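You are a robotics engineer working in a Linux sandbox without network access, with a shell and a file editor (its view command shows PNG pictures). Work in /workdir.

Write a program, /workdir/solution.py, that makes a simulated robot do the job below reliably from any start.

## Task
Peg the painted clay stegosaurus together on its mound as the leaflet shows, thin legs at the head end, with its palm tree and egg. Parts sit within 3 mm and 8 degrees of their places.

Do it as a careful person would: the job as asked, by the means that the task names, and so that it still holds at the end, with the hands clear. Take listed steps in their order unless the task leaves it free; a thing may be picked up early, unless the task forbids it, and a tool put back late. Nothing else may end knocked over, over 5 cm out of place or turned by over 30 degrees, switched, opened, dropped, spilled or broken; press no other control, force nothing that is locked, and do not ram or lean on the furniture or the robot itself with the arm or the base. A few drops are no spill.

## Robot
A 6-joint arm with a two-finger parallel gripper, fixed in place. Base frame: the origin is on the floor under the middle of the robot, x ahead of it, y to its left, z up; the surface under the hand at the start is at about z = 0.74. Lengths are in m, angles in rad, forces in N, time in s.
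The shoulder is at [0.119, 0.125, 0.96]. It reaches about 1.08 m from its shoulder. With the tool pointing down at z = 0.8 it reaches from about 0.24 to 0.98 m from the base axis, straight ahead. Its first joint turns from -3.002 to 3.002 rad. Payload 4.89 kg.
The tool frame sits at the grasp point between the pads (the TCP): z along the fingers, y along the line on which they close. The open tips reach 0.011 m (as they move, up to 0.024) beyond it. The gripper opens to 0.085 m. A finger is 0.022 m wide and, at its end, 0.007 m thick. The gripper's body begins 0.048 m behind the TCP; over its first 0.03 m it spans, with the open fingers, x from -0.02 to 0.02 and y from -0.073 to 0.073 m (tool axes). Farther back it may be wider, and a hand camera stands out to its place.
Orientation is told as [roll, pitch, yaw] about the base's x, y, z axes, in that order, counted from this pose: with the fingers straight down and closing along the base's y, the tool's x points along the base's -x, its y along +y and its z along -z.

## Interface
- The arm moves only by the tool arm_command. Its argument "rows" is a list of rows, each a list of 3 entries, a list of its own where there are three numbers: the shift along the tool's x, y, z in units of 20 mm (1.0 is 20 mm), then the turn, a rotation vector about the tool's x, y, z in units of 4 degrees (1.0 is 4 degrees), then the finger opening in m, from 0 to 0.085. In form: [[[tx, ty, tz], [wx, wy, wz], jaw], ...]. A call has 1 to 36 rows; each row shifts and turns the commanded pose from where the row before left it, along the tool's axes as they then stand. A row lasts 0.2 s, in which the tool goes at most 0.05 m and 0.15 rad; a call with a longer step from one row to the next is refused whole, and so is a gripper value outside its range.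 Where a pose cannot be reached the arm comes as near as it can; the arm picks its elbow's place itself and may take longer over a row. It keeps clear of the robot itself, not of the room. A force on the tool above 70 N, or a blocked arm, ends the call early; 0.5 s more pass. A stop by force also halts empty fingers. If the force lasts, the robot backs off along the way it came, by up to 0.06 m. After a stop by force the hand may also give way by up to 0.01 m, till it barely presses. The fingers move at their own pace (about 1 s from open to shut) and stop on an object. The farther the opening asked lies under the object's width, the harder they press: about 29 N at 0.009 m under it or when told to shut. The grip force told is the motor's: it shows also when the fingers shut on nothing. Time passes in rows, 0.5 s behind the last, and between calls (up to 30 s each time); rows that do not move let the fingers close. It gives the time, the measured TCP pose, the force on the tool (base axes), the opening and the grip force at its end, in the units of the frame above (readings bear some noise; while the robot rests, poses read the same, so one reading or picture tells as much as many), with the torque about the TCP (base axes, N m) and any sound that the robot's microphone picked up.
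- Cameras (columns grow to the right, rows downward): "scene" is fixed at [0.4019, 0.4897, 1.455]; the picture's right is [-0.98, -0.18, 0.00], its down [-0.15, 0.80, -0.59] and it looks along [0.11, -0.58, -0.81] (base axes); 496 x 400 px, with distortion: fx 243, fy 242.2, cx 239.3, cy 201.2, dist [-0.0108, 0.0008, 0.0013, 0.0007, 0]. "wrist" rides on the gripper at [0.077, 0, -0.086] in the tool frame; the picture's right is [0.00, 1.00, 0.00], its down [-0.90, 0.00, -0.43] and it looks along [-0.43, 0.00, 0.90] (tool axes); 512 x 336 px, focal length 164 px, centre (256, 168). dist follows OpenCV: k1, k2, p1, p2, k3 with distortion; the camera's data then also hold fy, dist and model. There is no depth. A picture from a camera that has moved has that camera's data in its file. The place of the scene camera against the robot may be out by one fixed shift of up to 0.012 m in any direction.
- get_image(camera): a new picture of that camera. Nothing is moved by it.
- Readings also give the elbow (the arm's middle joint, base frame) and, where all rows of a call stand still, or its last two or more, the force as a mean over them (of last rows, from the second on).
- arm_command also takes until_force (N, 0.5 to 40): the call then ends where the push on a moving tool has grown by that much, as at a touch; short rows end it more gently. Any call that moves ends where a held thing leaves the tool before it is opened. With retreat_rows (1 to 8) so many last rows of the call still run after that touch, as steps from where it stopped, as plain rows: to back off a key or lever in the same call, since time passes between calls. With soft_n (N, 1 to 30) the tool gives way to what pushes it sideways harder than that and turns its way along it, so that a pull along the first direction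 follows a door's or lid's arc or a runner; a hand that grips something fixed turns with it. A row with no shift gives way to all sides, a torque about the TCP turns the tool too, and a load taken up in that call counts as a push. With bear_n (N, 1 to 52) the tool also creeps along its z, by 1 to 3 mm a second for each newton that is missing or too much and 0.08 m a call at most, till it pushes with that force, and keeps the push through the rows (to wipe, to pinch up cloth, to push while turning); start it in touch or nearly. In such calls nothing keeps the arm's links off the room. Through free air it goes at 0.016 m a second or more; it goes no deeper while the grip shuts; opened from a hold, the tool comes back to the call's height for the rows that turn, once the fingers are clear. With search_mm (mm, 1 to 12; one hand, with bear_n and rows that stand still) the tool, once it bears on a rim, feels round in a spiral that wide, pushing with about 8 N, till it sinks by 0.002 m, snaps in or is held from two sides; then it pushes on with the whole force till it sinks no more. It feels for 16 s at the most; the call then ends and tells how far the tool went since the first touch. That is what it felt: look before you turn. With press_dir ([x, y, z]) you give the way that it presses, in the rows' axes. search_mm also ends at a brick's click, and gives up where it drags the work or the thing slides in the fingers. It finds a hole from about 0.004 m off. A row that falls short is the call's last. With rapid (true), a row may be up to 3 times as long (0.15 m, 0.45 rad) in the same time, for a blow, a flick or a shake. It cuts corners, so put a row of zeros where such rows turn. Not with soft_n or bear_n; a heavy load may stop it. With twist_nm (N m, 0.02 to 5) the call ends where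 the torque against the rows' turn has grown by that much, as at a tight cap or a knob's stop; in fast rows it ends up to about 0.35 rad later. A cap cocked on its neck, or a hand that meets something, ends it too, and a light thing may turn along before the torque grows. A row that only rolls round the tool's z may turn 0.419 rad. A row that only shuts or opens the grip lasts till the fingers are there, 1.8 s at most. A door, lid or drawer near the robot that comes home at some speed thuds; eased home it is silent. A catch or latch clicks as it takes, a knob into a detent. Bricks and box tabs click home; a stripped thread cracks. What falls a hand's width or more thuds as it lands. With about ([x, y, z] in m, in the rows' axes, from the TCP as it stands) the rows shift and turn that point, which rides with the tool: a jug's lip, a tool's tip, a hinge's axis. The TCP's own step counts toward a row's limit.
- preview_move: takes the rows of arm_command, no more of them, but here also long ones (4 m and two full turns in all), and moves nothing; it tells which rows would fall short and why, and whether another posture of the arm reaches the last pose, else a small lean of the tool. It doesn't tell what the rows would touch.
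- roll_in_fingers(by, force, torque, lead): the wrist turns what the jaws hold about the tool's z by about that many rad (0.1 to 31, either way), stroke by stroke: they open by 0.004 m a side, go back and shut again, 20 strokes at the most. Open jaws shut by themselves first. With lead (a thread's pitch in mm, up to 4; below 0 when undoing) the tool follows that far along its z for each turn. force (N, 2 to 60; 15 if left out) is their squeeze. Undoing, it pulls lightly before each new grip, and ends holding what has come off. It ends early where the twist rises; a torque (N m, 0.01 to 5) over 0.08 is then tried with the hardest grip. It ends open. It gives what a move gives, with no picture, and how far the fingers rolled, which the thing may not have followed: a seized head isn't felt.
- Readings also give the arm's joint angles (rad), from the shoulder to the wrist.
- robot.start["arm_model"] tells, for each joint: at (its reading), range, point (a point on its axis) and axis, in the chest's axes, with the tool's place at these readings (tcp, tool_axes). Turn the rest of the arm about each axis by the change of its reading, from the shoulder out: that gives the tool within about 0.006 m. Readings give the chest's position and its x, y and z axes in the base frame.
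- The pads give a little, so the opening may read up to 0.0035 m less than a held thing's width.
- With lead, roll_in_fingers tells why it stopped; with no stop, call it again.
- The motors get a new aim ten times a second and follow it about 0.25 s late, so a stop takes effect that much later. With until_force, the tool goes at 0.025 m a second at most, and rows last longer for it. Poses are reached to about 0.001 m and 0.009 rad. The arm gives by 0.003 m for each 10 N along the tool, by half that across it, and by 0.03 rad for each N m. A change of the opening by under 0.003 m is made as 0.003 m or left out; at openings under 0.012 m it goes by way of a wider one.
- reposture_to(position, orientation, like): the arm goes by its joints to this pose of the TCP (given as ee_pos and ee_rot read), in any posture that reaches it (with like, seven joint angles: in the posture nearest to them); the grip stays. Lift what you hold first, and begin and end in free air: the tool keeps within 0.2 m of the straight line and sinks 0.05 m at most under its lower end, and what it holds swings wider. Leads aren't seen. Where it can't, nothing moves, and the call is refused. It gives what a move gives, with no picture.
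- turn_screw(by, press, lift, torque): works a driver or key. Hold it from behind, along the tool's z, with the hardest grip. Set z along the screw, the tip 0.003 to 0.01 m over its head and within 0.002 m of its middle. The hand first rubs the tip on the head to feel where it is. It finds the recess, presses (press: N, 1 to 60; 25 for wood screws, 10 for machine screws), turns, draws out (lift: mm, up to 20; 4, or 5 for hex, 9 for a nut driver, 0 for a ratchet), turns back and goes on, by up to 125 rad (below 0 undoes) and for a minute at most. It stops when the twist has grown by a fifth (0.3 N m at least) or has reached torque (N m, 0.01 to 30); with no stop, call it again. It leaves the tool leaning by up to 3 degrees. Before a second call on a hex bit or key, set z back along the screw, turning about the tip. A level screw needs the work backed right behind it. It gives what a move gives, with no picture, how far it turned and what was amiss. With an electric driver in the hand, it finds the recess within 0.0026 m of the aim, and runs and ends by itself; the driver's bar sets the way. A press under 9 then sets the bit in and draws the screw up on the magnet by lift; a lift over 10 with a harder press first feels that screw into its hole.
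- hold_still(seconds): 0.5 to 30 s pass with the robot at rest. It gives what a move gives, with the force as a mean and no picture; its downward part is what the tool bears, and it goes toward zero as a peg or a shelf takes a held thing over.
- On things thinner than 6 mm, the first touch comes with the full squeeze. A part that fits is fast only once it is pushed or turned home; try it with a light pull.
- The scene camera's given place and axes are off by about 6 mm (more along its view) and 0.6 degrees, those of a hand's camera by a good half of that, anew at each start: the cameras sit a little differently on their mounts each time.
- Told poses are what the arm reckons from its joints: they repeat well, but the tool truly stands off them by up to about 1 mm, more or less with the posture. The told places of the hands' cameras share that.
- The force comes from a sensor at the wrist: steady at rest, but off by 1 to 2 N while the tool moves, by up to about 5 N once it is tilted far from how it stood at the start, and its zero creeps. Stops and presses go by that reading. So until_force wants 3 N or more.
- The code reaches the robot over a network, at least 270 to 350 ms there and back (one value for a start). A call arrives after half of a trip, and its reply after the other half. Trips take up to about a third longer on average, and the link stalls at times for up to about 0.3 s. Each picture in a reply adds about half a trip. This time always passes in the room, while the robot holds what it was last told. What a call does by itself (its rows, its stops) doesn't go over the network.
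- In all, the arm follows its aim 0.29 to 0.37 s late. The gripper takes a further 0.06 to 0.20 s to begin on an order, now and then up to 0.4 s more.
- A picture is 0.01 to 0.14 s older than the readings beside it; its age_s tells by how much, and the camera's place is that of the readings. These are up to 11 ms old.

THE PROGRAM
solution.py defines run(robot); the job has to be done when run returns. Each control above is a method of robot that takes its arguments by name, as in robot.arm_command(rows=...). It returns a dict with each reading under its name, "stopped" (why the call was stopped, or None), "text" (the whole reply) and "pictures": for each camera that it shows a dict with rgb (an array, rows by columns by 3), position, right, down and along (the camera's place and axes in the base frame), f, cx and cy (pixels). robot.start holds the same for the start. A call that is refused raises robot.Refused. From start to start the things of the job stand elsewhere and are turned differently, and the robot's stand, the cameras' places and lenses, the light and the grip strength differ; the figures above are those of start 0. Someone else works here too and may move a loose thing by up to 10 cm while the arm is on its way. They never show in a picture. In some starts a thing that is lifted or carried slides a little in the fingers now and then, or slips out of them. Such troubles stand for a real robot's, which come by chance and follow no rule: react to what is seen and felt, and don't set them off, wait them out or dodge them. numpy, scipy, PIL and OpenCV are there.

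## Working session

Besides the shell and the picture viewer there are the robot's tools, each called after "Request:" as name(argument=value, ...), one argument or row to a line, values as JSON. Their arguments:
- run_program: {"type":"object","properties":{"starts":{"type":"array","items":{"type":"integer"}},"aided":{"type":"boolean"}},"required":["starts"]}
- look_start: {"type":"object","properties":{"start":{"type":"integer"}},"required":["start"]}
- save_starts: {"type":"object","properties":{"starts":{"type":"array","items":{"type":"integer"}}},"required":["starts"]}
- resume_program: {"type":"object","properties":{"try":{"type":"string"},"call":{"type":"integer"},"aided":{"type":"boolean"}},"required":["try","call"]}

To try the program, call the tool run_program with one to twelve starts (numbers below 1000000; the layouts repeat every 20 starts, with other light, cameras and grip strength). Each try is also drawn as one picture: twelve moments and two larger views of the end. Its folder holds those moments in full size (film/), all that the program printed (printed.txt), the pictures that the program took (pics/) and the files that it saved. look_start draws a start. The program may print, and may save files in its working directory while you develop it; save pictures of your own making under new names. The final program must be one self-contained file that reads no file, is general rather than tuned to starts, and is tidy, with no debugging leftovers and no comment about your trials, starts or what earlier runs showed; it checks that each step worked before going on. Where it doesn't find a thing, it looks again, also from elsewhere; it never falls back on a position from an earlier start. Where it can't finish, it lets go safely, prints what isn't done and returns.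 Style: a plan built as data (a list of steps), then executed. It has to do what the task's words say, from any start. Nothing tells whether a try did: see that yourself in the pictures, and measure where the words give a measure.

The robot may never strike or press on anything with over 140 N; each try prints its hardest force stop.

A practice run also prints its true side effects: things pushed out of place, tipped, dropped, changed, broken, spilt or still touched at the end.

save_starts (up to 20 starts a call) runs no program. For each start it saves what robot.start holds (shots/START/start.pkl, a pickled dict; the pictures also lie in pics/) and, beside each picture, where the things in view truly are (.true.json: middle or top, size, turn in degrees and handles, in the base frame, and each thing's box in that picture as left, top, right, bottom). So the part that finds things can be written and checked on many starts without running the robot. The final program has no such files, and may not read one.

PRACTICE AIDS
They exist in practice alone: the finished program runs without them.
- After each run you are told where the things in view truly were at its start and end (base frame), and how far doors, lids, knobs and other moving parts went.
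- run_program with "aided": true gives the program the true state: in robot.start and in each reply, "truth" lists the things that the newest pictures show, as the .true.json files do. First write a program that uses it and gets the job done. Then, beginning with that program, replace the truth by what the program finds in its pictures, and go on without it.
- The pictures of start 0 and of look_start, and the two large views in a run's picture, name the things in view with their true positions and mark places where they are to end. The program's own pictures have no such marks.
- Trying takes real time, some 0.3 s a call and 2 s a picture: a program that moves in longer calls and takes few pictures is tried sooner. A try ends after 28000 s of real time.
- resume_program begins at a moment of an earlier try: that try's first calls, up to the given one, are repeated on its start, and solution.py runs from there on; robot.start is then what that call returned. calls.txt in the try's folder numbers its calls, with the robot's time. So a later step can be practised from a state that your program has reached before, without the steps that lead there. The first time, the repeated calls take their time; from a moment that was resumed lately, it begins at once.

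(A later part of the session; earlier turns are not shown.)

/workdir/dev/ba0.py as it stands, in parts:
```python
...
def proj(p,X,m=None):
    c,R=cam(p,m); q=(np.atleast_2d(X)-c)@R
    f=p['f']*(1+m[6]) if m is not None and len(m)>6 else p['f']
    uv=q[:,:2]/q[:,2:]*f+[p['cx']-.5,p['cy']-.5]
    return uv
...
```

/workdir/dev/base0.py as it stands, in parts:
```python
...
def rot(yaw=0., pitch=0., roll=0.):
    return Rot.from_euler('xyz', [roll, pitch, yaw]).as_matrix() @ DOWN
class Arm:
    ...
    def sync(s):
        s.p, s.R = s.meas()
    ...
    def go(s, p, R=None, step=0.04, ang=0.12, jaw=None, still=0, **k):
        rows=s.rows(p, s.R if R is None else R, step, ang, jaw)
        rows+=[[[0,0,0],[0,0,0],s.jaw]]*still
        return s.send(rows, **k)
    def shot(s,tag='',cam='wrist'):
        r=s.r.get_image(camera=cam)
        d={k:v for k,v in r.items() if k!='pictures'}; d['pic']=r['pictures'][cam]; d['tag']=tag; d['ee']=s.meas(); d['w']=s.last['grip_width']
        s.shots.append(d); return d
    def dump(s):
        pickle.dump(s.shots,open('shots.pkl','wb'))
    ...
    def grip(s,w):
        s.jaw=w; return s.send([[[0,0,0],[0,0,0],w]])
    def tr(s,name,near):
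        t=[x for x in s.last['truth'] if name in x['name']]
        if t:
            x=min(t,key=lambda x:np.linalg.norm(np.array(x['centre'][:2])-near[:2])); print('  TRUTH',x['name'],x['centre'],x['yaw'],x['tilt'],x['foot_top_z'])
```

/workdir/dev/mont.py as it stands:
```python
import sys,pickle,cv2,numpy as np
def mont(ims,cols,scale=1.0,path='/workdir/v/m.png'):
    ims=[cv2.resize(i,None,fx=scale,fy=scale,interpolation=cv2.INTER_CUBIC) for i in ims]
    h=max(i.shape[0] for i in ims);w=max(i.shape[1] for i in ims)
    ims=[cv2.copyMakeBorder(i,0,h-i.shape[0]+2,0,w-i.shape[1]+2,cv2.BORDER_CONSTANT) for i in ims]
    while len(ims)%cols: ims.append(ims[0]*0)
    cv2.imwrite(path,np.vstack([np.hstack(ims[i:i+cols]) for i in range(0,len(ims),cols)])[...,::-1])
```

```bash
cd /workdir; cat runs/004_start0/printed.txt | cut -c1-170 | head -64
```

```text
t 8.1 p [0.5775 0.0745 0.7951] e [-0.5 -0.5  0.1] r [0. 0. 0.] F [-0.3, -1.0, 0.2] T [0.15, -0.04, 0.01] w 0.0416 0.0  
t 9.9 p [0.5775 0.0745 0.7953] e [-0.5 -0.5  0.3] r [0. 0. 0.] F [-0.2, -0.5, 0.6] T [0.12, -0.03, 0.01] w 0.026 28.7  
t 11.7 p [0.5775 0.0745 0.7953] e [-0.5 -0.5  0.3] r [0. 0. 0.] F [-0.2, -0.6, 0.7] T [0.12, -0.03, 0.01] w 0.026 28.6  
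t 14.4 p [0.5781 0.0746 0.7998] e [ 0.1 -0.4 -0.2] r [0. 0. 0.] F [-0.4, -0.6, 0.2] T [0.1, 0.0, -0.02] w 0.026 28.7  
t 17.0 p [0.5778 0.0747 0.8504] e [-0.2 -0.3  0.4] r [0. 0. 0.] F [0.1, -0.4, -0.6] T [0.06, 0.01, -0.01] w 0.026 29.0  
t 25.3 p [0.7539 0.0902 0.8158] e [-0.1  0.2  0.8] r [0. 0. 0.] F [-0.2, -0.1, -0.5] T [0.02, -0.02, 0.02] w 0.026 28.6  
t 27.4 p [0.7541 0.0901 0.8133] e [0.1 0.1 0.3] r [0. 0. 0.] F [-0.3, -0.2, -0.2] T [0.04, -0.04, 0.02] w 0.026 28.8  
t 29.2 p [0.7538 0.09   0.8119] e [-0.2  0.   0.9] r [0.  0.1 0. ] F [-1.0, -0.5, 1.1] T [0.09, 0.03, 0.01] w 0.026 28.5  
t 31.2 p [0.7537 0.0897 0.8096] e [-0.3 -0.3  0.6] r [0. 0. 0.] F [-0.1, -0.4, -0.1] T [0.05, 0.04, 0.02] w 0.026 28.5  
t 33.2 p [0.7537 0.0895 0.8071] e [-0.3 -0.5  0.1] r [0. 0. 0.] F [-0.1, -0.3, -0.2] T [0.04, -0.02, 0.01] w 0.026 28.9  
t 35.2 p [0.7536 0.0897 0.8051] e [-0.4 -0.3  0.1] r [0. 0. 0.] F [-0.2, -0.5, 0.1] T [0.07, -0.03, 0.02] w 0.026 28.7  
t 37.2 p [0.7536 0.0898 0.8031] e [-0.4 -0.2  0.1] r [0. 0. 0.] F [-0.2, -0.2, -0.1] T [0.02, -0.02, 0.01] w 0.026 29.0  
t 39.2 p [0.7535 0.0898 0.8012] e [-0.5 -0.2  0.2] r [0. 0. 0.] F [0.0, -0.5, 0.8] T [0.06, -0.01, 0.0] w 0.026 29.1  
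t 41.0 p [0.7535 0.0898 0.8012] e [-0.5 -0.2  1.2] r [-0.1  0.   0. ] F [-0.4, -0.6, 3.0] T [0.07, -0.05, 0.01] w 0.026 28.8  
t 42.9 p [0.7535 0.0898 0.8012] e [-0.5 -0.2  2.2] r [-0.1 -0.1 -0. ] F [-0.8, -0.3, 4.9] T [0.01, 0.0, 0.0] w 0.026 28.7  
t 44.7 p [0.7535 0.0898 0.8011] e [-0.5 -0.2  3.1] r [-0.2 -0.1 -0. ] F [-1.3, 0.1, 6.9] T [-0.06, 0.03, 0.01] w 0.026 28.8  
t 46.6 p [0.7535 0.0898 0.8011] e [-0.5 -0.2  3.1] r [-0.2 -0.1 -0. ] F [-1.4, -0.1, 7.2] T [-0.03, 0.01, 0.01] w 0.026 29.2  
  TRUTH thick green leg [0.754, 0.09, 0.788] -90.0 0 [0.76, 0.816]
t 48.6 p [0.7535 0.0898 0.8012] e [-0.5 -0.2  3.2] r [0. 0. 0.] F [0.2, -0.3, 0.4] T [0.04, 0.01, 0.01] w 0.0404 0.0  
t 50.5 p [0.7534 0.0898 0.8705] e [-0.6 -0.2  0.5] r [ 0.  -0.1  0. ] F [0.0, -0.3, -0.5] T [0.05, 0.0, -0.02] w 0.0404 0.0  
t 52.5 p [0.7534 0.0898 0.8702] e [-0.6 -0.2  0.2] r [0. 0. 0.] F [0.1, -0.3, -0.6] T [0.05, 0.01, -0.03] w 0.0404 0.0  
  TRUTH thick green leg [0.754, 0.09, 0.788] -90.0 0 [0.76, 0.816]
t 60.5 p [0.5781 0.1747 0.7949] e [ 0.1 -0.3 -0.1] r [0. 0. 0.] F [0.0, -0.4, 0.4] T [0.06, 0.01, 0.01] w 0.0404 0.0  
t 62.1 p [0.5781 0.1747 0.795 ] e [ 0.1 -0.3  0. ] r [0. 0. 0.] F [0.0, -0.7, 0.4] T [0.1, -0.01, 0.01] w 0.026 28.5  
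t 63.9 p [0.5781 0.1747 0.795 ] e [ 0.1 -0.3  0. ] r [0. 0. 0.] F [0.0, -0.3, 0.2] T [0.06, -0.01, 0.0] w 0.026 28.3  
t 66.6 p [0.5781 0.1745 0.7996] e [ 0.1 -0.5 -0.4] r [0. 0. 0.] F [0.0, -0.3, -0.8] T [0.05, 0.01, -0.02] w 0.026 28.6  
t 69.2 p [0.5779 0.1745 0.8502] e [-0.1 -0.5  0.2] r [0. 0. 0.] F [0.0, -0.8, -0.6] T [0.11, 0.0, -0.01] w 0.026 28.6  
t 77.6 p [0.7232 0.0912 0.815 ] e [0.2 0.2 0. ] r [0. 0. 0.] F [0.0, -0.2, 0.0] T [0.03, 0.0, 0.01] w 0.0256 28.8  
t 79.6 p [0.7232 0.091  0.8131] e [0.2 0.  0.1] r [0. 0. 0.] F [-0.3, -0.5, 0.0] T [0.08, -0.05, 0.01] w 0.0256 28.7  
t 81.5 p [0.7232 0.0906 0.8121] e [ 0.2 -0.4  1.1] r [-0.2 -0.1 -0.1] F [0.2, -2.3, 2.5] T [-0.02, -0.01, 0.0] w 0.0256 29.1  
t 83.5 p [0.723  0.0905 0.809 ] e [ 0.  -0.5  0. ] r [-0.1  0.  -0.1] F [-0.2, -1.0, 0.4] T [0.07, -0.01, 0.01] w 0.0256 29.3  
t 85.5 p [0.7229 0.0905 0.807 ] e [-0.1 -0.5  0. ] r [-0.1  0.  -0.1] F [0.0, -0.6, -0.2] T [0.06, 0.0, 0.01] w 0.0256 29.1  
t 87.5 p [0.723  0.0905 0.8052] e [ 0.  -0.5  0.2] r [0. 0. 0.] F [0.2, -0.3, -0.2] T [0.03, 0.02, 0.01] w 0.0256 28.8  
t 89.5 p [0.7232 0.0903 0.8031] e [ 0.2 -0.7  0.1] r [0. 0. 0.] F [-0.5, -0.6, -0.6] T [0.07, -0.07, 0.02] w 0.0256 29.5  
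t 91.5 p [0.723  0.0905 0.8017] e [ 0.  -0.5  0.7] r [ 0.  -0.1  0. ] F [-0.3, -0.5, 2.1] T [0.09, -0.08, 0.02] w 0.0256 29.1  
t 93.3 p [0.723  0.0905 0.8017] e [ 0.  -0.5  1.7] r [ 0.1 -0.1  0. ] F [-0.9, -0.4, 5.2] T [0.09, -0.05, 0.02] w 0.0256 28.5  
t 95.1 p [0.7231 0.0904 0.8017] e [ 0.1 -0.6  2.7] r [ 0.1 -0.1  0. ] F [-1.4, -0.6, 7.2] T [0.14, 0.0, 0.03] w 0.0256 29.0  
t 96.9 p [0.7231 0.0904 0.8017] e [ 0.1 -0.6  3.7] r [ 0.1 -0.1  0. ] F [-1.6, -0.8, 8.5] T [0.16, -0.03, 0.03] w 0.0256 29.0  
t 98.9 p [0.7231 0.0904 0.8017] e [ 0.1 -0.6  3.7] r [ 0.1 -0.1  0. ] F [-2.6, -0.6, 10.2] T [0.16, 0.04, 0.01] w 0.0256 28.7  
  TRUTH thick green leg [0.723, 0.091, 0.788] -99.0 0 [0.76, 0.816]
t 101.3 p [0.7231 0.0905 0.8017] e [ 0.1 -0.5  3.7] r [0. 0. 0.] F [-0.4, -0.5, 0.0] T [0.07, -0.05, 0.02] w 0.0404 0.0  
t 103.2 p [0.7228 0.0895 0.8703] e [-0.2 -0.5  0.3] r [0. 0. 0.] F [-0.1, -0.1, -0.6] T [0.02, -0.01, -0.01] w 0.0404 0.0  
t 105.1 p [0.7228 0.0895 0.8701] e [-0.2 -0.5  0.1] r [0. 0. 0.] F [-0.2, 0.0, -0.7] T [0.01, -0.03, -0.01] w 0.0404 0.0  
  TRUTH thick green leg [0.723, 0.091, 0.788] -99.0 0 [0.76, 0.816]
t 112.9 p [0.5776 0.1251 0.7947] e [-0.4  0.1 -0.3] r [0. 0. 0.] F [0.0, -0.1, 0.1] T [0.03, -0.01, 0.01] w 0.0432 0.0  
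t 114.7 p [0.5776 0.1251 0.7948] e [-0.4  0.1 -0.2] r [0. 0. 0.] F [0.2, -0.1, 0.1] T [0.03, 0.02, 0.01] w 0.02 28.3  
t 116.5 p [0.5776 0.1251 0.7948] e [-0.4  0.1 -0.2] r [0. 0. 0.] F [0.1, -0.3, -0.1] T [0.05, 0.01, 0.01] w 0.02 29.4  
t 119.3 p [0.5777 0.1252 0.7997] e [-0.3  0.2 -0.3] r [0. 0. 0.] F [-0.1, -0.4, -0.8] T [0.06, -0.01, -0.01] w 0.02 28.4  
t 122.0 p [0.5776 0.1254 0.85  ] e [-0.4  0.4  0. ] r [0. 0. 0.] F [-0.1, 0.0, -0.8] T [0.01, -0.02, -0.02] w 0.02 28.8  
t 130.3 p [0.754  0.1519 0.8142] e [ 0.  -0.1 -0.8] r [0. 0. 0.] F [0.0, 0.1, 0.2] T [-0.01, 0.0, 0.01] w 0.0196 28.9  
t 132.3 p [0.7539 0.1518 0.8133] e [-0.1 -0.2  0.3] r [0. 0. 0.] F [-0.1, 0.0, 2.5] T [0.02, -0.01, 0.01] w 0.0196 28.7  
t 134.2 p [0.754  0.1518 0.8133] e [ 0.  -0.2  2.3] r [ 0.  -0.1  0. ] F [-1.3, -0.4, 6.9] T [0.06, -0.01, 0.01] w 0.0196 29.1  
t 136.2 p [0.7541 0.1518 0.8133] e [ 0.1 -0.2  4.3] r [ 0.  -0.1  0. ] F [-2.2, -0.2, 11.3] T [0.03, 0.03, 0.01] w 0.0196 28.8  
t 138.2 p [0.7544 0.1518 0.8133] e [ 0.4 -0.2  6.3] r [ 0.  -0.1  0. ] F [-2.8, -0.4, 15.2] T [0.05, 0.04, 0.01] w 0.0196 29.2  
t 140.2 p [0.755  0.1519 0.8132] e [ 1.  -0.1  8.2] r [ 0.1 -0.4  0. ] F [-1.1, 0.1, 18.6] T [0.07, -0.03, 0.0] w 0.0196 28.9  
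t 142.3 p [0.7553 0.1518 0.813 ] e [ 1.3 -0.2 10. ] r [ 0.  -0.4  0. ] F [-1.9, -0.2, 22.8] T [0.03, 0.04, 0.0] w 0.0196 29.1  
t 144.2 p [0.7553 0.1518 0.813 ] e [ 1.3 -0.2 10. ] r [ 0.  -0.4  0. ] F [-1.9, -0.3, 23.1] T [0.03, 0.03, 0.01] w 0.0196 28.7  
  TRUTH thin green leg [0.756, 0.152, 0.8] -101.0 2 [0.772, 0.828]
t 146.6 p [0.7552 0.1518 0.813 ] e [ 1.2 -0.2 10. ] r [ 0.  -0.4  0. ] F [-0.1, -0.1, 0.0] T [0.02, -0.03, 0.01] w 0.0404 0.2  
t 148.4 p [0.7541 0.1504 0.8694] e [ 0.1  0.4 -0.6] r [-0.1  0.1  0. ] F [0.0, 0.1, -0.2] T [-0.02, 0.01, -0.01] w 0.0404 0.0  
t 150.4 p [0.7542 0.1504 0.8693] e [ 0.2  0.4 -0.7] r [-0.1  0.1  0. ] F [0.3, 0.3, -0.3] T [-0.05, 0.04, -0.02] w 0.0404 0.0  
  TRUTH thin green leg [0.754, 0.15, 0.788] -107.0 0 [0.76, 0.816]
t 158.4 p [0.5775 0.2252 0.7945] e [-0.5  0.2 -0.5] r [-0.1  0.1  0. ] F [0.3, -0.2, -0.5] T [0.03, 0.04, 0.02] w 0.0404 0.1  
t 160.2 p [0.5776 0.2252 0.7946] e [-0.4  0.2 -0.4] r [-0.1  0.1  0. ] F [0.4, 0.1, -0.2] T [0.0, 0.04, 0.02] w 0.02 29.2  
```

```bash
cd /workdir
cat > dev/rect.py <<'EOF'
import sys; sys.path.insert(0,'/workdir/dev')
from ba0 import *; from mont import mont
m0=np.load('/workdir/dev/m0.npy')
def rect(p,o,eu,ev,w,h,s=6,m=m0,grid=10):
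    """plane through o, axes eu (right), ev (up); w,h in mm, s px/mm"""
    o,eu,ev=map(np.array,(o,eu,ev))
    U,V=np.meshgrid((np.arange(w*s)-w*s/2)/s/1000,-(np.arange(h*s)-h*s/2)/s/1000)
    X=o+U[...,None]*eu+V[...,None]*ev
    uv=proj(p,X.reshape(-1,3),m).reshape(h*s,w*s,2).astype(np.float32)
    im=cv2.remap(p['rgb'],uv[...,0],uv[...,1],cv2.INTER_CUBIC)
    ov=im.copy()
    for k in range(-20,21):
        c=(255,0,255) if k==0 else (255,255,255)
        cv2.line(ov,(w*s//2+k*grid*s,0),(w*s//2+k*grid*s,h*s),c,1);cv2.line(ov,(0,h*s//2+k*grid*s),(w*s,h*s//2+k*grid*s),c,1)
    return cv2.addWeighted(im,.65,ov,.35,0)
EOF
python3 - <<'EOF'
import sys; sys.path.insert(0,'/workdir/dev')
from rect import *
S=pickle.load(open('/workdir/runs/003_start0/shots.pkl','rb'));P=[s['pic'] for s in S]
Y=[0,1,0];X=[-1,0,0];Z=[0,0,1]
mont([rect(P[11],[.588,.378,.765],Y,X,130,44),rect(P[12],[.678,.363,.765],Y,X,130,44),
rect(P[13],[.773,.365,.807],Y,X,130,44),rect(P[12],[.773,.365,.807],Y,X,130,44),
rect(P[7],[.70,.195,.772],Y,X,130,44),rect(P[19],[.793,-.13,.762],Y,X,130,60)],2,1,'/workdir/v/a.png')
S=pickle.load(open('/workdir/runs/004_start0/shots.pkl','rb'))
mont([s['pic']['rgb'][90:260,170:342] for s in S[:6]+S[12:18]],6,1.6,'/workdir/v/b.png')
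EOF
```

```text
(no output)
```

View /workdir/v/a.png

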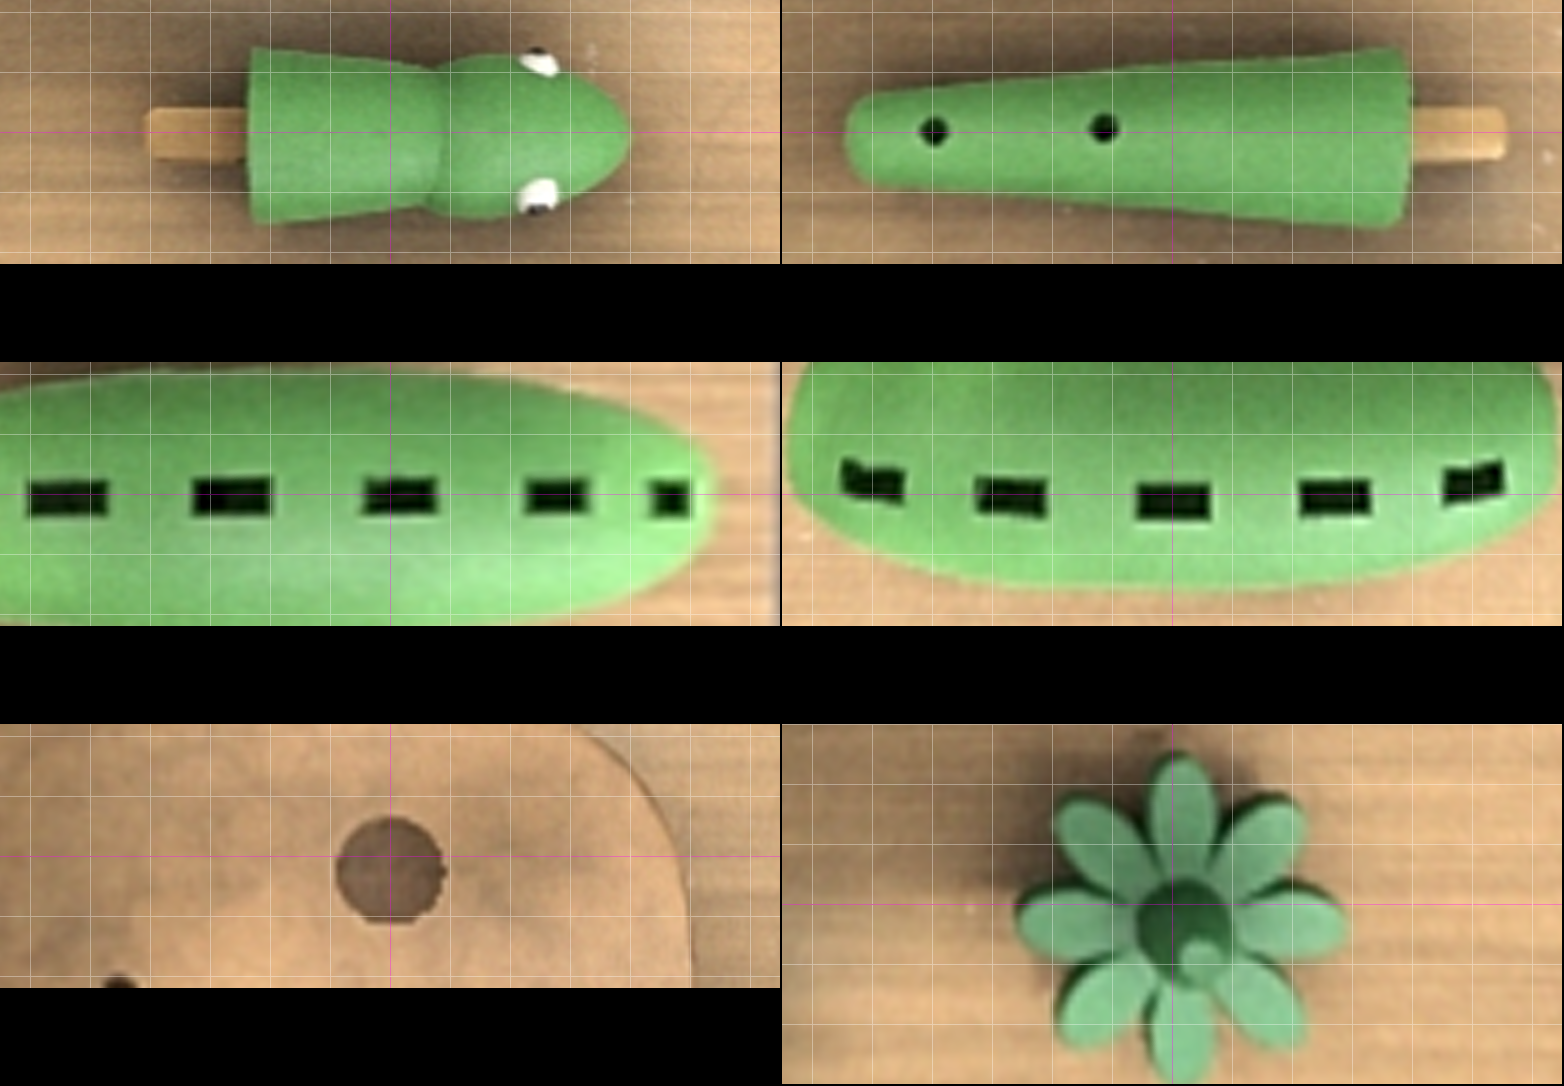

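View /workdir/v/b.png

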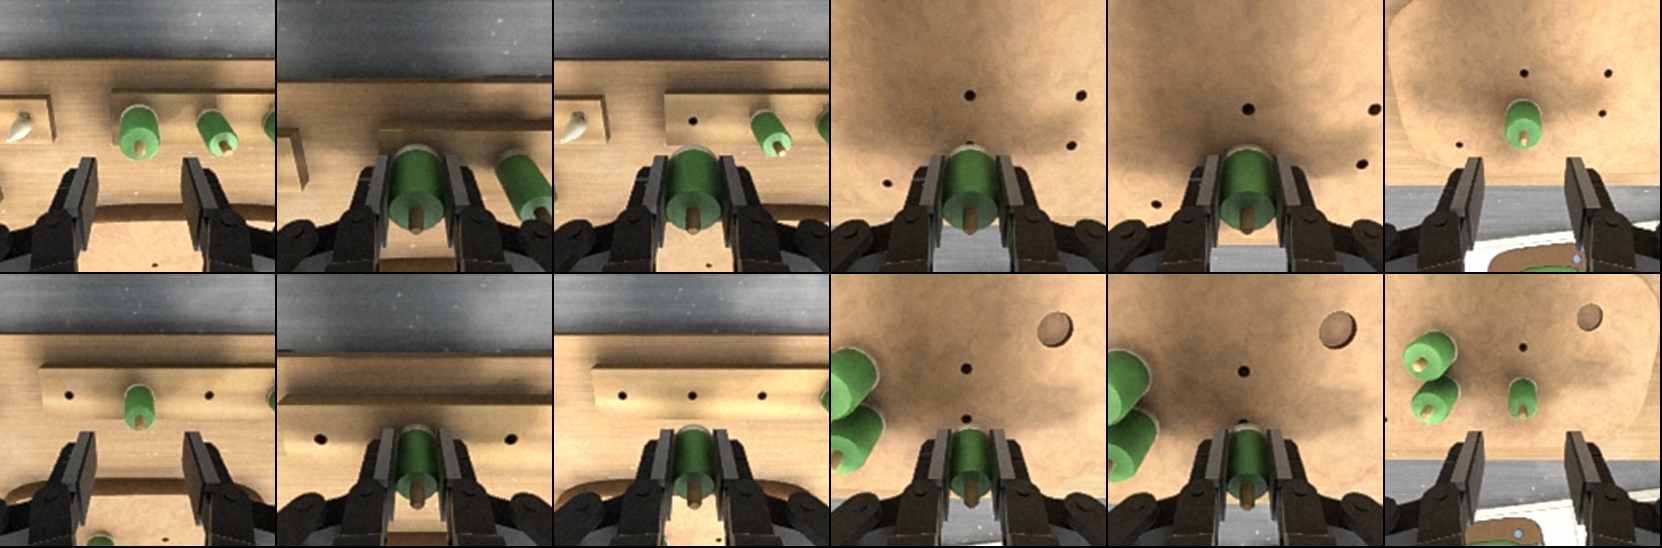

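```bash
cd /workdir; cat > dev/e3.py <<'EOF'
def run(robot):
    a=Arm(robot)
    def S(p,R,tag):
        a.go(p,R,still=1,ang=0.14); a.shot(tag)
    a.go([0.6,0.12,0.98],rot())
    for yaw in (0,-1.57,1.57): S([0.738,0.12,0.84],rot(yaw),'mound')
    a.go([0.6,0.12,0.95],rot())
    a.go([0.5,-0.125,0.9],rot(0,-0.9))
    for y in (-0.185,-0.125,-0.065,-0.005,0.1,0.2,0.378): S([0.545,y,0.805],rot(0,-0.9),'side')
    a.go([0.55,0.378,0.88])
    S([0.66,0.363,0.812],rot(0,-0.45),'tail')
    S([0.74,0.365,0.85],rot(0,-0.6),'body')
    a.go([0.7,0.42,0.9],rot(-1.57))
    Ry=Rot.from_euler('z',-1.57).as_matrix()@rot(0,-0.55)
    for x in (0.76,0.68,0.6): S([x,0.465,0.80],Ry,'end')
    a.go([0.7,0.42,0.9],rot(-1.57))
    for x in (0.773,0.678,0.588): S([x,0.32,0.84 if x>.7 else .81],rot(-1.57),'top')
    a.go([0.65,0.3,0.92],rot(0))
    for x in (0.62,0.665,0.72,0.755,0.84): S([x,0.372,0.81 if x<.73 else .84],rot(0),'top')
    a.go([0.7,0.3,0.95],rot(0)); a.go([0.7,-0.15,0.95],rot(0))
    S([0.70,-0.16,0.83],rot(0,-0.35),'egg')
    S([0.79,-0.15,0.81],rot(0,-0.2),'crown')
    S([0.84,-0.14,0.82],rot(0),'crown')
    a.go([0.76,-0.16,0.95],rot(0)); 
    S([0.69,-0.065,0.90],rot(0,-0.7),'trunk')
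    a.go([0.7,-0.2,0.95],rot(0.8))
    Ry=Rot.from_euler('z',1.2).as_matrix()@rot(0,-0.5)
    S([0.6,-0.22,0.83],Ry,'edge')
    S([0.66,-0.21,0.83],Ry,'edge')
    a.go([0.6,-0.1,0.95],rot(0))
    legs=[((0.578,0.075),(0.754,0.090)),((0.578,0.125),(0.754,0.150)),((0.578,0.175),(0.723,0.090)),((0.578,0.225),(0.723,0.150))]
    for (x,y),(hx,hy) in legs:
        a.sync(); a.go([x+.0004,y,0.86],rot(),jaw=0.042); a.sync()
        a.go([x+.0004,y,0.795],rot(),step=0.02)
        a.grip(0.0)
        a.go([x,y,0.86],step=0.02)
        a.go([hx,hy,0.86]); a.sync(); a.go([hx,hy,0.818],rot(),step=0.02);a.sync()
        a.go([hx,hy,0.800],rot(),step=0.004)
        a.grip(0.04)
        a.go([hx,hy,0.87],step=0.02)
    S([0.77,0.12,0.85],rot(),'legs')
    a.go([0.773,0.365,0.88],rot(1.5708),jaw=0.085); a.sync()
    a.verbose=True
    a.go([0.7735,0.365,0.783],rot(1.5708),step=0.02,still=1); a.shot('pre')
    a.grip(0.0); a.shot('gripped')
    a.go([0.7735,0.365,0.87],step=0.02,still=3); a.shot('lifted')
    a.go([0.7385,0.12,0.87]); a.sync(); a.go([0.7385,0.12,0.852],rot(1.5708),step=0.01,still=1); a.sync(); a.shot('over'); a.shot('over','scene')
    for z in np.arange(0.848,0.826,-0.002):
        a.go([0.7385,0.12,z],rot(1.5708),step=0.002,still=2)
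        if a.last['ft_force'][2]>8: break
    a.shot('in'); a.go(a.p,still=1); a.tr('body',np.zeros(2))
    a.grip(0.085)
    a.go([0.7385,0.12,0.9],step=0.02); a.shot('after'); a.go(a.p,still=1); a.tr('body',np.zeros(2))
    a.verbose=False
    S([0.7385,0.03,0.88],Rot.from_euler('z',1.57).as_matrix()@rot(0,0.0),'socket')
    a.go([0.7385,0.12,0.93],rot(0)); S([0.69,0.12,0.86],rot(0,-0.75),'bodyside')
    a.go([0.7,0.2,0.95],rot(0)); S([0.7385,0.25,0.86],Rot.from_euler('z',-1.57).as_matrix()@rot(0,-0.6),'socket')
    a.go([0.7,0.25,0.95],rot(0))
    a.dump()
EOF
cat dev/base0.py dev/e3.py > solution.py
```

```text
(no output)
```

Request:
run_program(
  starts=[0],
  aided=true,
)

```text
start 0: the program ran to its end; ended at 243 s after 143 calls; force stops 0; side effects: none; picture: runs/005_start0/film.png
truly, at the start (base frame, m): thin green leg middle [0.578, 0.225, 0.782], turned -90.0 degrees; thin green leg middle [0.578, 0.125, 0.782], turned -90.0 degrees; thick green leg middle [0.578, 0.075, 0.782], turned -90.0 degrees; thick green leg middle [0.578, 0.175, 0.782], turned -90.0 degrees; green dinosaur body middle [0.773, 0.365, 0.78], turned -90.0 degrees; green dinosaur head middle [0.588, 0.378, 0.765], turned -90.0 degrees; green dinosaur tail middle [0.678, 0.363, 0.764], turned -90.0 degrees; yellow back plate middle [0.583, -0.065, 0.771], turned -90.0 degrees; orange back plate middle [0.583, -0.185, 0.774], turned -90.0 degrees; red back plate middle [0.643, -0.065, 0.778], turned -90.0 degrees; orange back plate middle [0.583, -0.125, 0.774], turned -90.0 degrees; yellow back plate middle [0.643, -0.125, 0.771], turned -90.0 degrees; cream tail spike middle [0.643, -0.185, 0.774], turned -90.0 degrees; brown palm trunk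 middle [0.728, -0.065, 0.814], turned -90.0 degrees; green palm crown middle [0.793, -0.13, 0.765], turned -90.0 degrees; blue clay egg middle [0.728, -0.185, 0.772], turned -90.0 degrees
truly, at the end (base frame, m): thin green leg middle [0.723, 0.151, 0.788], turned -90.0 degrees; thick green leg middle [0.723, 0.091, 0.788], turned -89.0 degrees; green dinosaur body middle [0.739, 0.121, 0.834], turned -90.0 degrees; green dinosaur head middle [0.588, 0.378, 0.765], turned -90.0 degrees; green dinosaur tail middle [0.678, 0.363, 0.764], turned -90.0 degrees; yellow back plate middle [0.583, -0.065, 0.771], turned -90.0 degrees; red back plate middle [0.643, -0.065, 0.778], turned -90.0 degrees; yellow back plate middle [0.643, -0.125, 0.771], turned -90.0 degrees; cream tail spike middle [0.578, -0.005, 0.774], turned -90.0 degrees; brown palm trunk middle [0.728, -0.065, 0.814], turned -90.0 degrees; green palm crown middle [0.793, -0.13, 0.765], turned -90.0 degrees; blue clay egg middle [0.728, -0.185, 0.772], turned -90.0 degrees; brown clay mound middle [0.738, 0.12, 0.762], turned -90.0 degrees; figure parts board middle [0.688, 0.12, 0.753], turned -90.0 degrees; dinosaur leaflet middle [0.991, 0.217, 0.873], turned -81.0 degrees
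t 185.4 p [0.7735 0.3645 0.7831] e [ 0.  -0.5  0.1] r [-0.3 -0.   0.2] F [-0.1, -0.3, 0.3] T [0.05, -0.03, 0.01] w 0.0852 0.0  
t 188.8 p [0.7733 0.3645 0.7835] e [-0.2 -0.5  0.5] r [-0.3 -0.   0.2] F [1.0, -0.3, 0.4] T [0.02, 0.04, -0.01] w 0.0568 28.2  
t 191.9 p [0.7736 0.3645 0.8699] e [ 0.1 -0.5 -0.1] r [-0.3 -0.   0.2] F [-0.3, -0.1, -4.9] T [0.03, -0.05, -0.01] w 0.0568 28.4  
t 194.9 p [0.7392 0.1195 0.871 ] e [ 0.7 -0.5  1. ] r [-0.2  0.3  0.2] F [-0.1, -0.5, -4.3] T [0.06, -0.01, 0.0] w 0.0568 28.4  
t 196.5 p [0.7381 0.1207 0.8518] e [-0.4  0.7 -0.2] r [-0.1 -0.2 -0.3] F [0.1, -0.5, -3.4] T [0.07, 0.02, 0.02] w 0.0568 28.1  
t 199.4 p [0.7385 0.12   0.8481] e [0.  0.  0.1] r [ 0.4 -0.1  0.2] F [-0.2, 0.0, -4.0] T [0.0, -0.03, 0.02] w 0.0568 28.4  
t 201.3 p [0.7387 0.12   0.8459] e [ 0.2  0.  -0.1] r [ 0.4 -0.1  0.2] F [-0.1, -0.4, -4.0] T [0.05, -0.02, 0.01] w 0.0568 28.9  
t 203.1 p [0.7385 0.12   0.8442] e [0.  0.  0.2] r [ 0.4 -0.1  0.2] F [-0.4, 0.0, -3.8] T [0.0, -0.07, 0.01] w 0.0568 28.5  
t 204.9 p [0.7387 0.12   0.8417] e [ 0.2  0.  -0.3] r [ 0.4 -0.1  0.2] F [-0.4, 0.1, -4.1] T [-0.04, -0.06, 0.01] w 0.0568 28.2  
t 206.7 p [0.7386 0.1203 0.8404] e [0.1 0.3 0.4] r [ 0.4 -0.1  0.2] F [-0.4, 0.0, -4.0] T [-0.03, -0.07, 0.02] w 0.0568 28.4  
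t 208.5 p [0.7387 0.12   0.8381] e [0.2 0.  0.1] r [ 0.4 -0.1  0.2] F [-0.5, -0.5, -3.7] T [0.05, -0.07, 0.02] w 0.0568 28.8  
t 210.3 p [0.7386 0.1201 0.8377] e [0.1 0.1 1.7] r [0.3 0.  0.2] F [-0.5, 0.4, -0.7] T [-0.02, -0.03, 0.01] w 0.0568 28.6  
t 212.1 p [0.7387 0.1201 0.8377] e [0.2 0.1 3.7] r [0.3 0.  0.2] F [-1.3, -0.3, 4.2] T [0.05, 0.02, 0.01] w 0.0568 28.2  
t 213.9 p [0.7387 0.12   0.8376] e [0.2 0.  5.6] r [0.4 0.  0.2] F [-2.2, -0.2, 8.6] T [0.05, 0.07, 0.01] w 0.0568 28.3  
t 215.9 p [0.7388 0.12   0.8376] e [0.3 0.  5.6] r [0.4 0.  0.2] F [-2.1, -0.1, 8.6] T [0.05, 0.07, 0.01] w 0.0568 28.4  
  TRUTH green dinosaur body [0.739, 0.121, 0.834] -90.0 0 [0.806, 0.862]
t 218.3 p [0.7387 0.12   0.8377] e [0.2 0.  5.7] r [0.4 0.  0.2] F [-0.3, -0.5, -0.1] T [0.07, -0.05, 0.01] w 0.0852 0.0  
t 220.1 p [0.7389 0.1193 0.9002] e [ 0.4 -0.7  0.2] r [0.4 0.  0.2] F [-0.2, -0.1, -0.2] T [0.01, -0.04, -0.01] w 0.0852 0.1  
t 222.1 p [0.739  0.1193 0.9002] e [ 0.5 -0.7  0.2] r [0.4 0.  0.2] F [0.2, -0.1, -0.5] T [0.03, 0.01, -0.01] w 0.0852 0.0  
  TRUTH green dinosaur body [0.739, 0.121, 0.834] -90.0 0 [0.806, 0.862]
```

```bash
cd /workdir; cat runs/005_start0/printed.txt | cut -c1-150 | head -8; tail -2 runs/005_start0/calls.txt; python3 - <<'EOF'
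import sys; sys.path.insert(0,'/workdir/dev')
from mont import *
S=pickle.load(open('/workdir/runs/005_start0/shots.pkl','rb'))
print([(i,s['tag']) for i,s in enumerate(S)])
I=[s['pic']['rgb'] for s in S]
mont([I[i][40:230,96:416][::-1,::-1] for i in (3,5,6,7,9,10,11,12,13,14,23,26)],4,1.5,'/workdir/v/a.png')
mont([I[i][20:336,56:456][::-1,::-1] for i in (32,33,35,36,37,38,39,29)],4,1.2,'/workdir/v/b.png')
EOF
```

```text
t 185.4 p [0.7735 0.3645 0.7831] e [ 0.  -0.5  0.1] r [-0.3 -0.   0.2] F [-0.1, -0.3, 0.3] T [0.05, -0.03, 0.01] w 0.0852 0.0  
t 188.8 p [0.7733 0.3645 0.7835] e [-0.2 -0.5  0.5] r [-0.3 -0.   0.2] F [1.0, -0.3, 0.4] T [0.02, 0.04, -0.01] w 0.0568 28.2  
t 191.9 p [0.7736 0.3645 0.8699] e [ 0.1 -0.5 -0.1] r [-0.3 -0.   0.2] F [-0.3, -0.1, -4.9] T [0.03, -0.05, -0.01] w 0.0568 28.4  
t 194.9 p [0.7392 0.1195 0.871 ] e [ 0.7 -0.5  1. ] r [-0.2  0.3  0.2] F [-0.1, -0.5, -4.3] T [0.06, -0.01, 0.0] w 0.0568 28.4  
t 196.5 p [0.7381 0.1207 0.8518] e [-0.4  0.7 -0.2] r [-0.1 -0.2 -0.3] F [0.1, -0.5, -3.4] T [0.07, 0.02, 0.02] w 0.0568 28.1  
t 199.4 p [0.7385 0.12   0.8481] e [0.  0.  0.1] r [ 0.4 -0.1  0.2] F [-0.2, 0.0, -4.0] T [0.0, -0.03, 0.02] w 0.0568 28.4  
t 201.3 p [0.7387 0.12   0.8459] e [ 0.2  0.  -0.1] r [ 0.4 -0.1  0.2] F [-0.1, -0.4, -4.0] T [0.05, -0.02, 0.01] w 0.0568 28.9  
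t 203.1 p [0.7385 0.12   0.8442] e [0.  0.  0.2] r [ 0.4 -0.1  0.2] F [-0.4, 0.0, -3.8] T [0.0, -0.07, 0.01] w 0.0568 28.5  
142 238.6 s get_image
143 242.6 s arm_command
[(0, 'mound'), (1, 'mound'), (2, 'mound'), (3, 'side'), (4, 'side'), (5, 'side'), (6, 'side'), (7, 'side'), (8, 'side'), (9, 'side'), (10, 'tail'), (11, 'body'), (12, 'end'), (13, 'end'), (14, 'end'), (15, 'top'), (16, 'top'), (17, 'top'), (18, 'top'), (19, 'top'), (20, 'top'), (21, 'top'), (22, 'top'), (23, 'egg'), (24, 'crown'), (25, 'crown'), (26, 'trunk'), (27, 'edge'), (28, 'edge'), (29, 'legs'), (30, 'pre'), (31, 'gripped'), (32, 'lifted'), (33, 'over'), (34, 'over'), (35, 'in'), (36, 'after'), (37, 'socket'), (38, 'bodyside'), (39, 'socket')]
```

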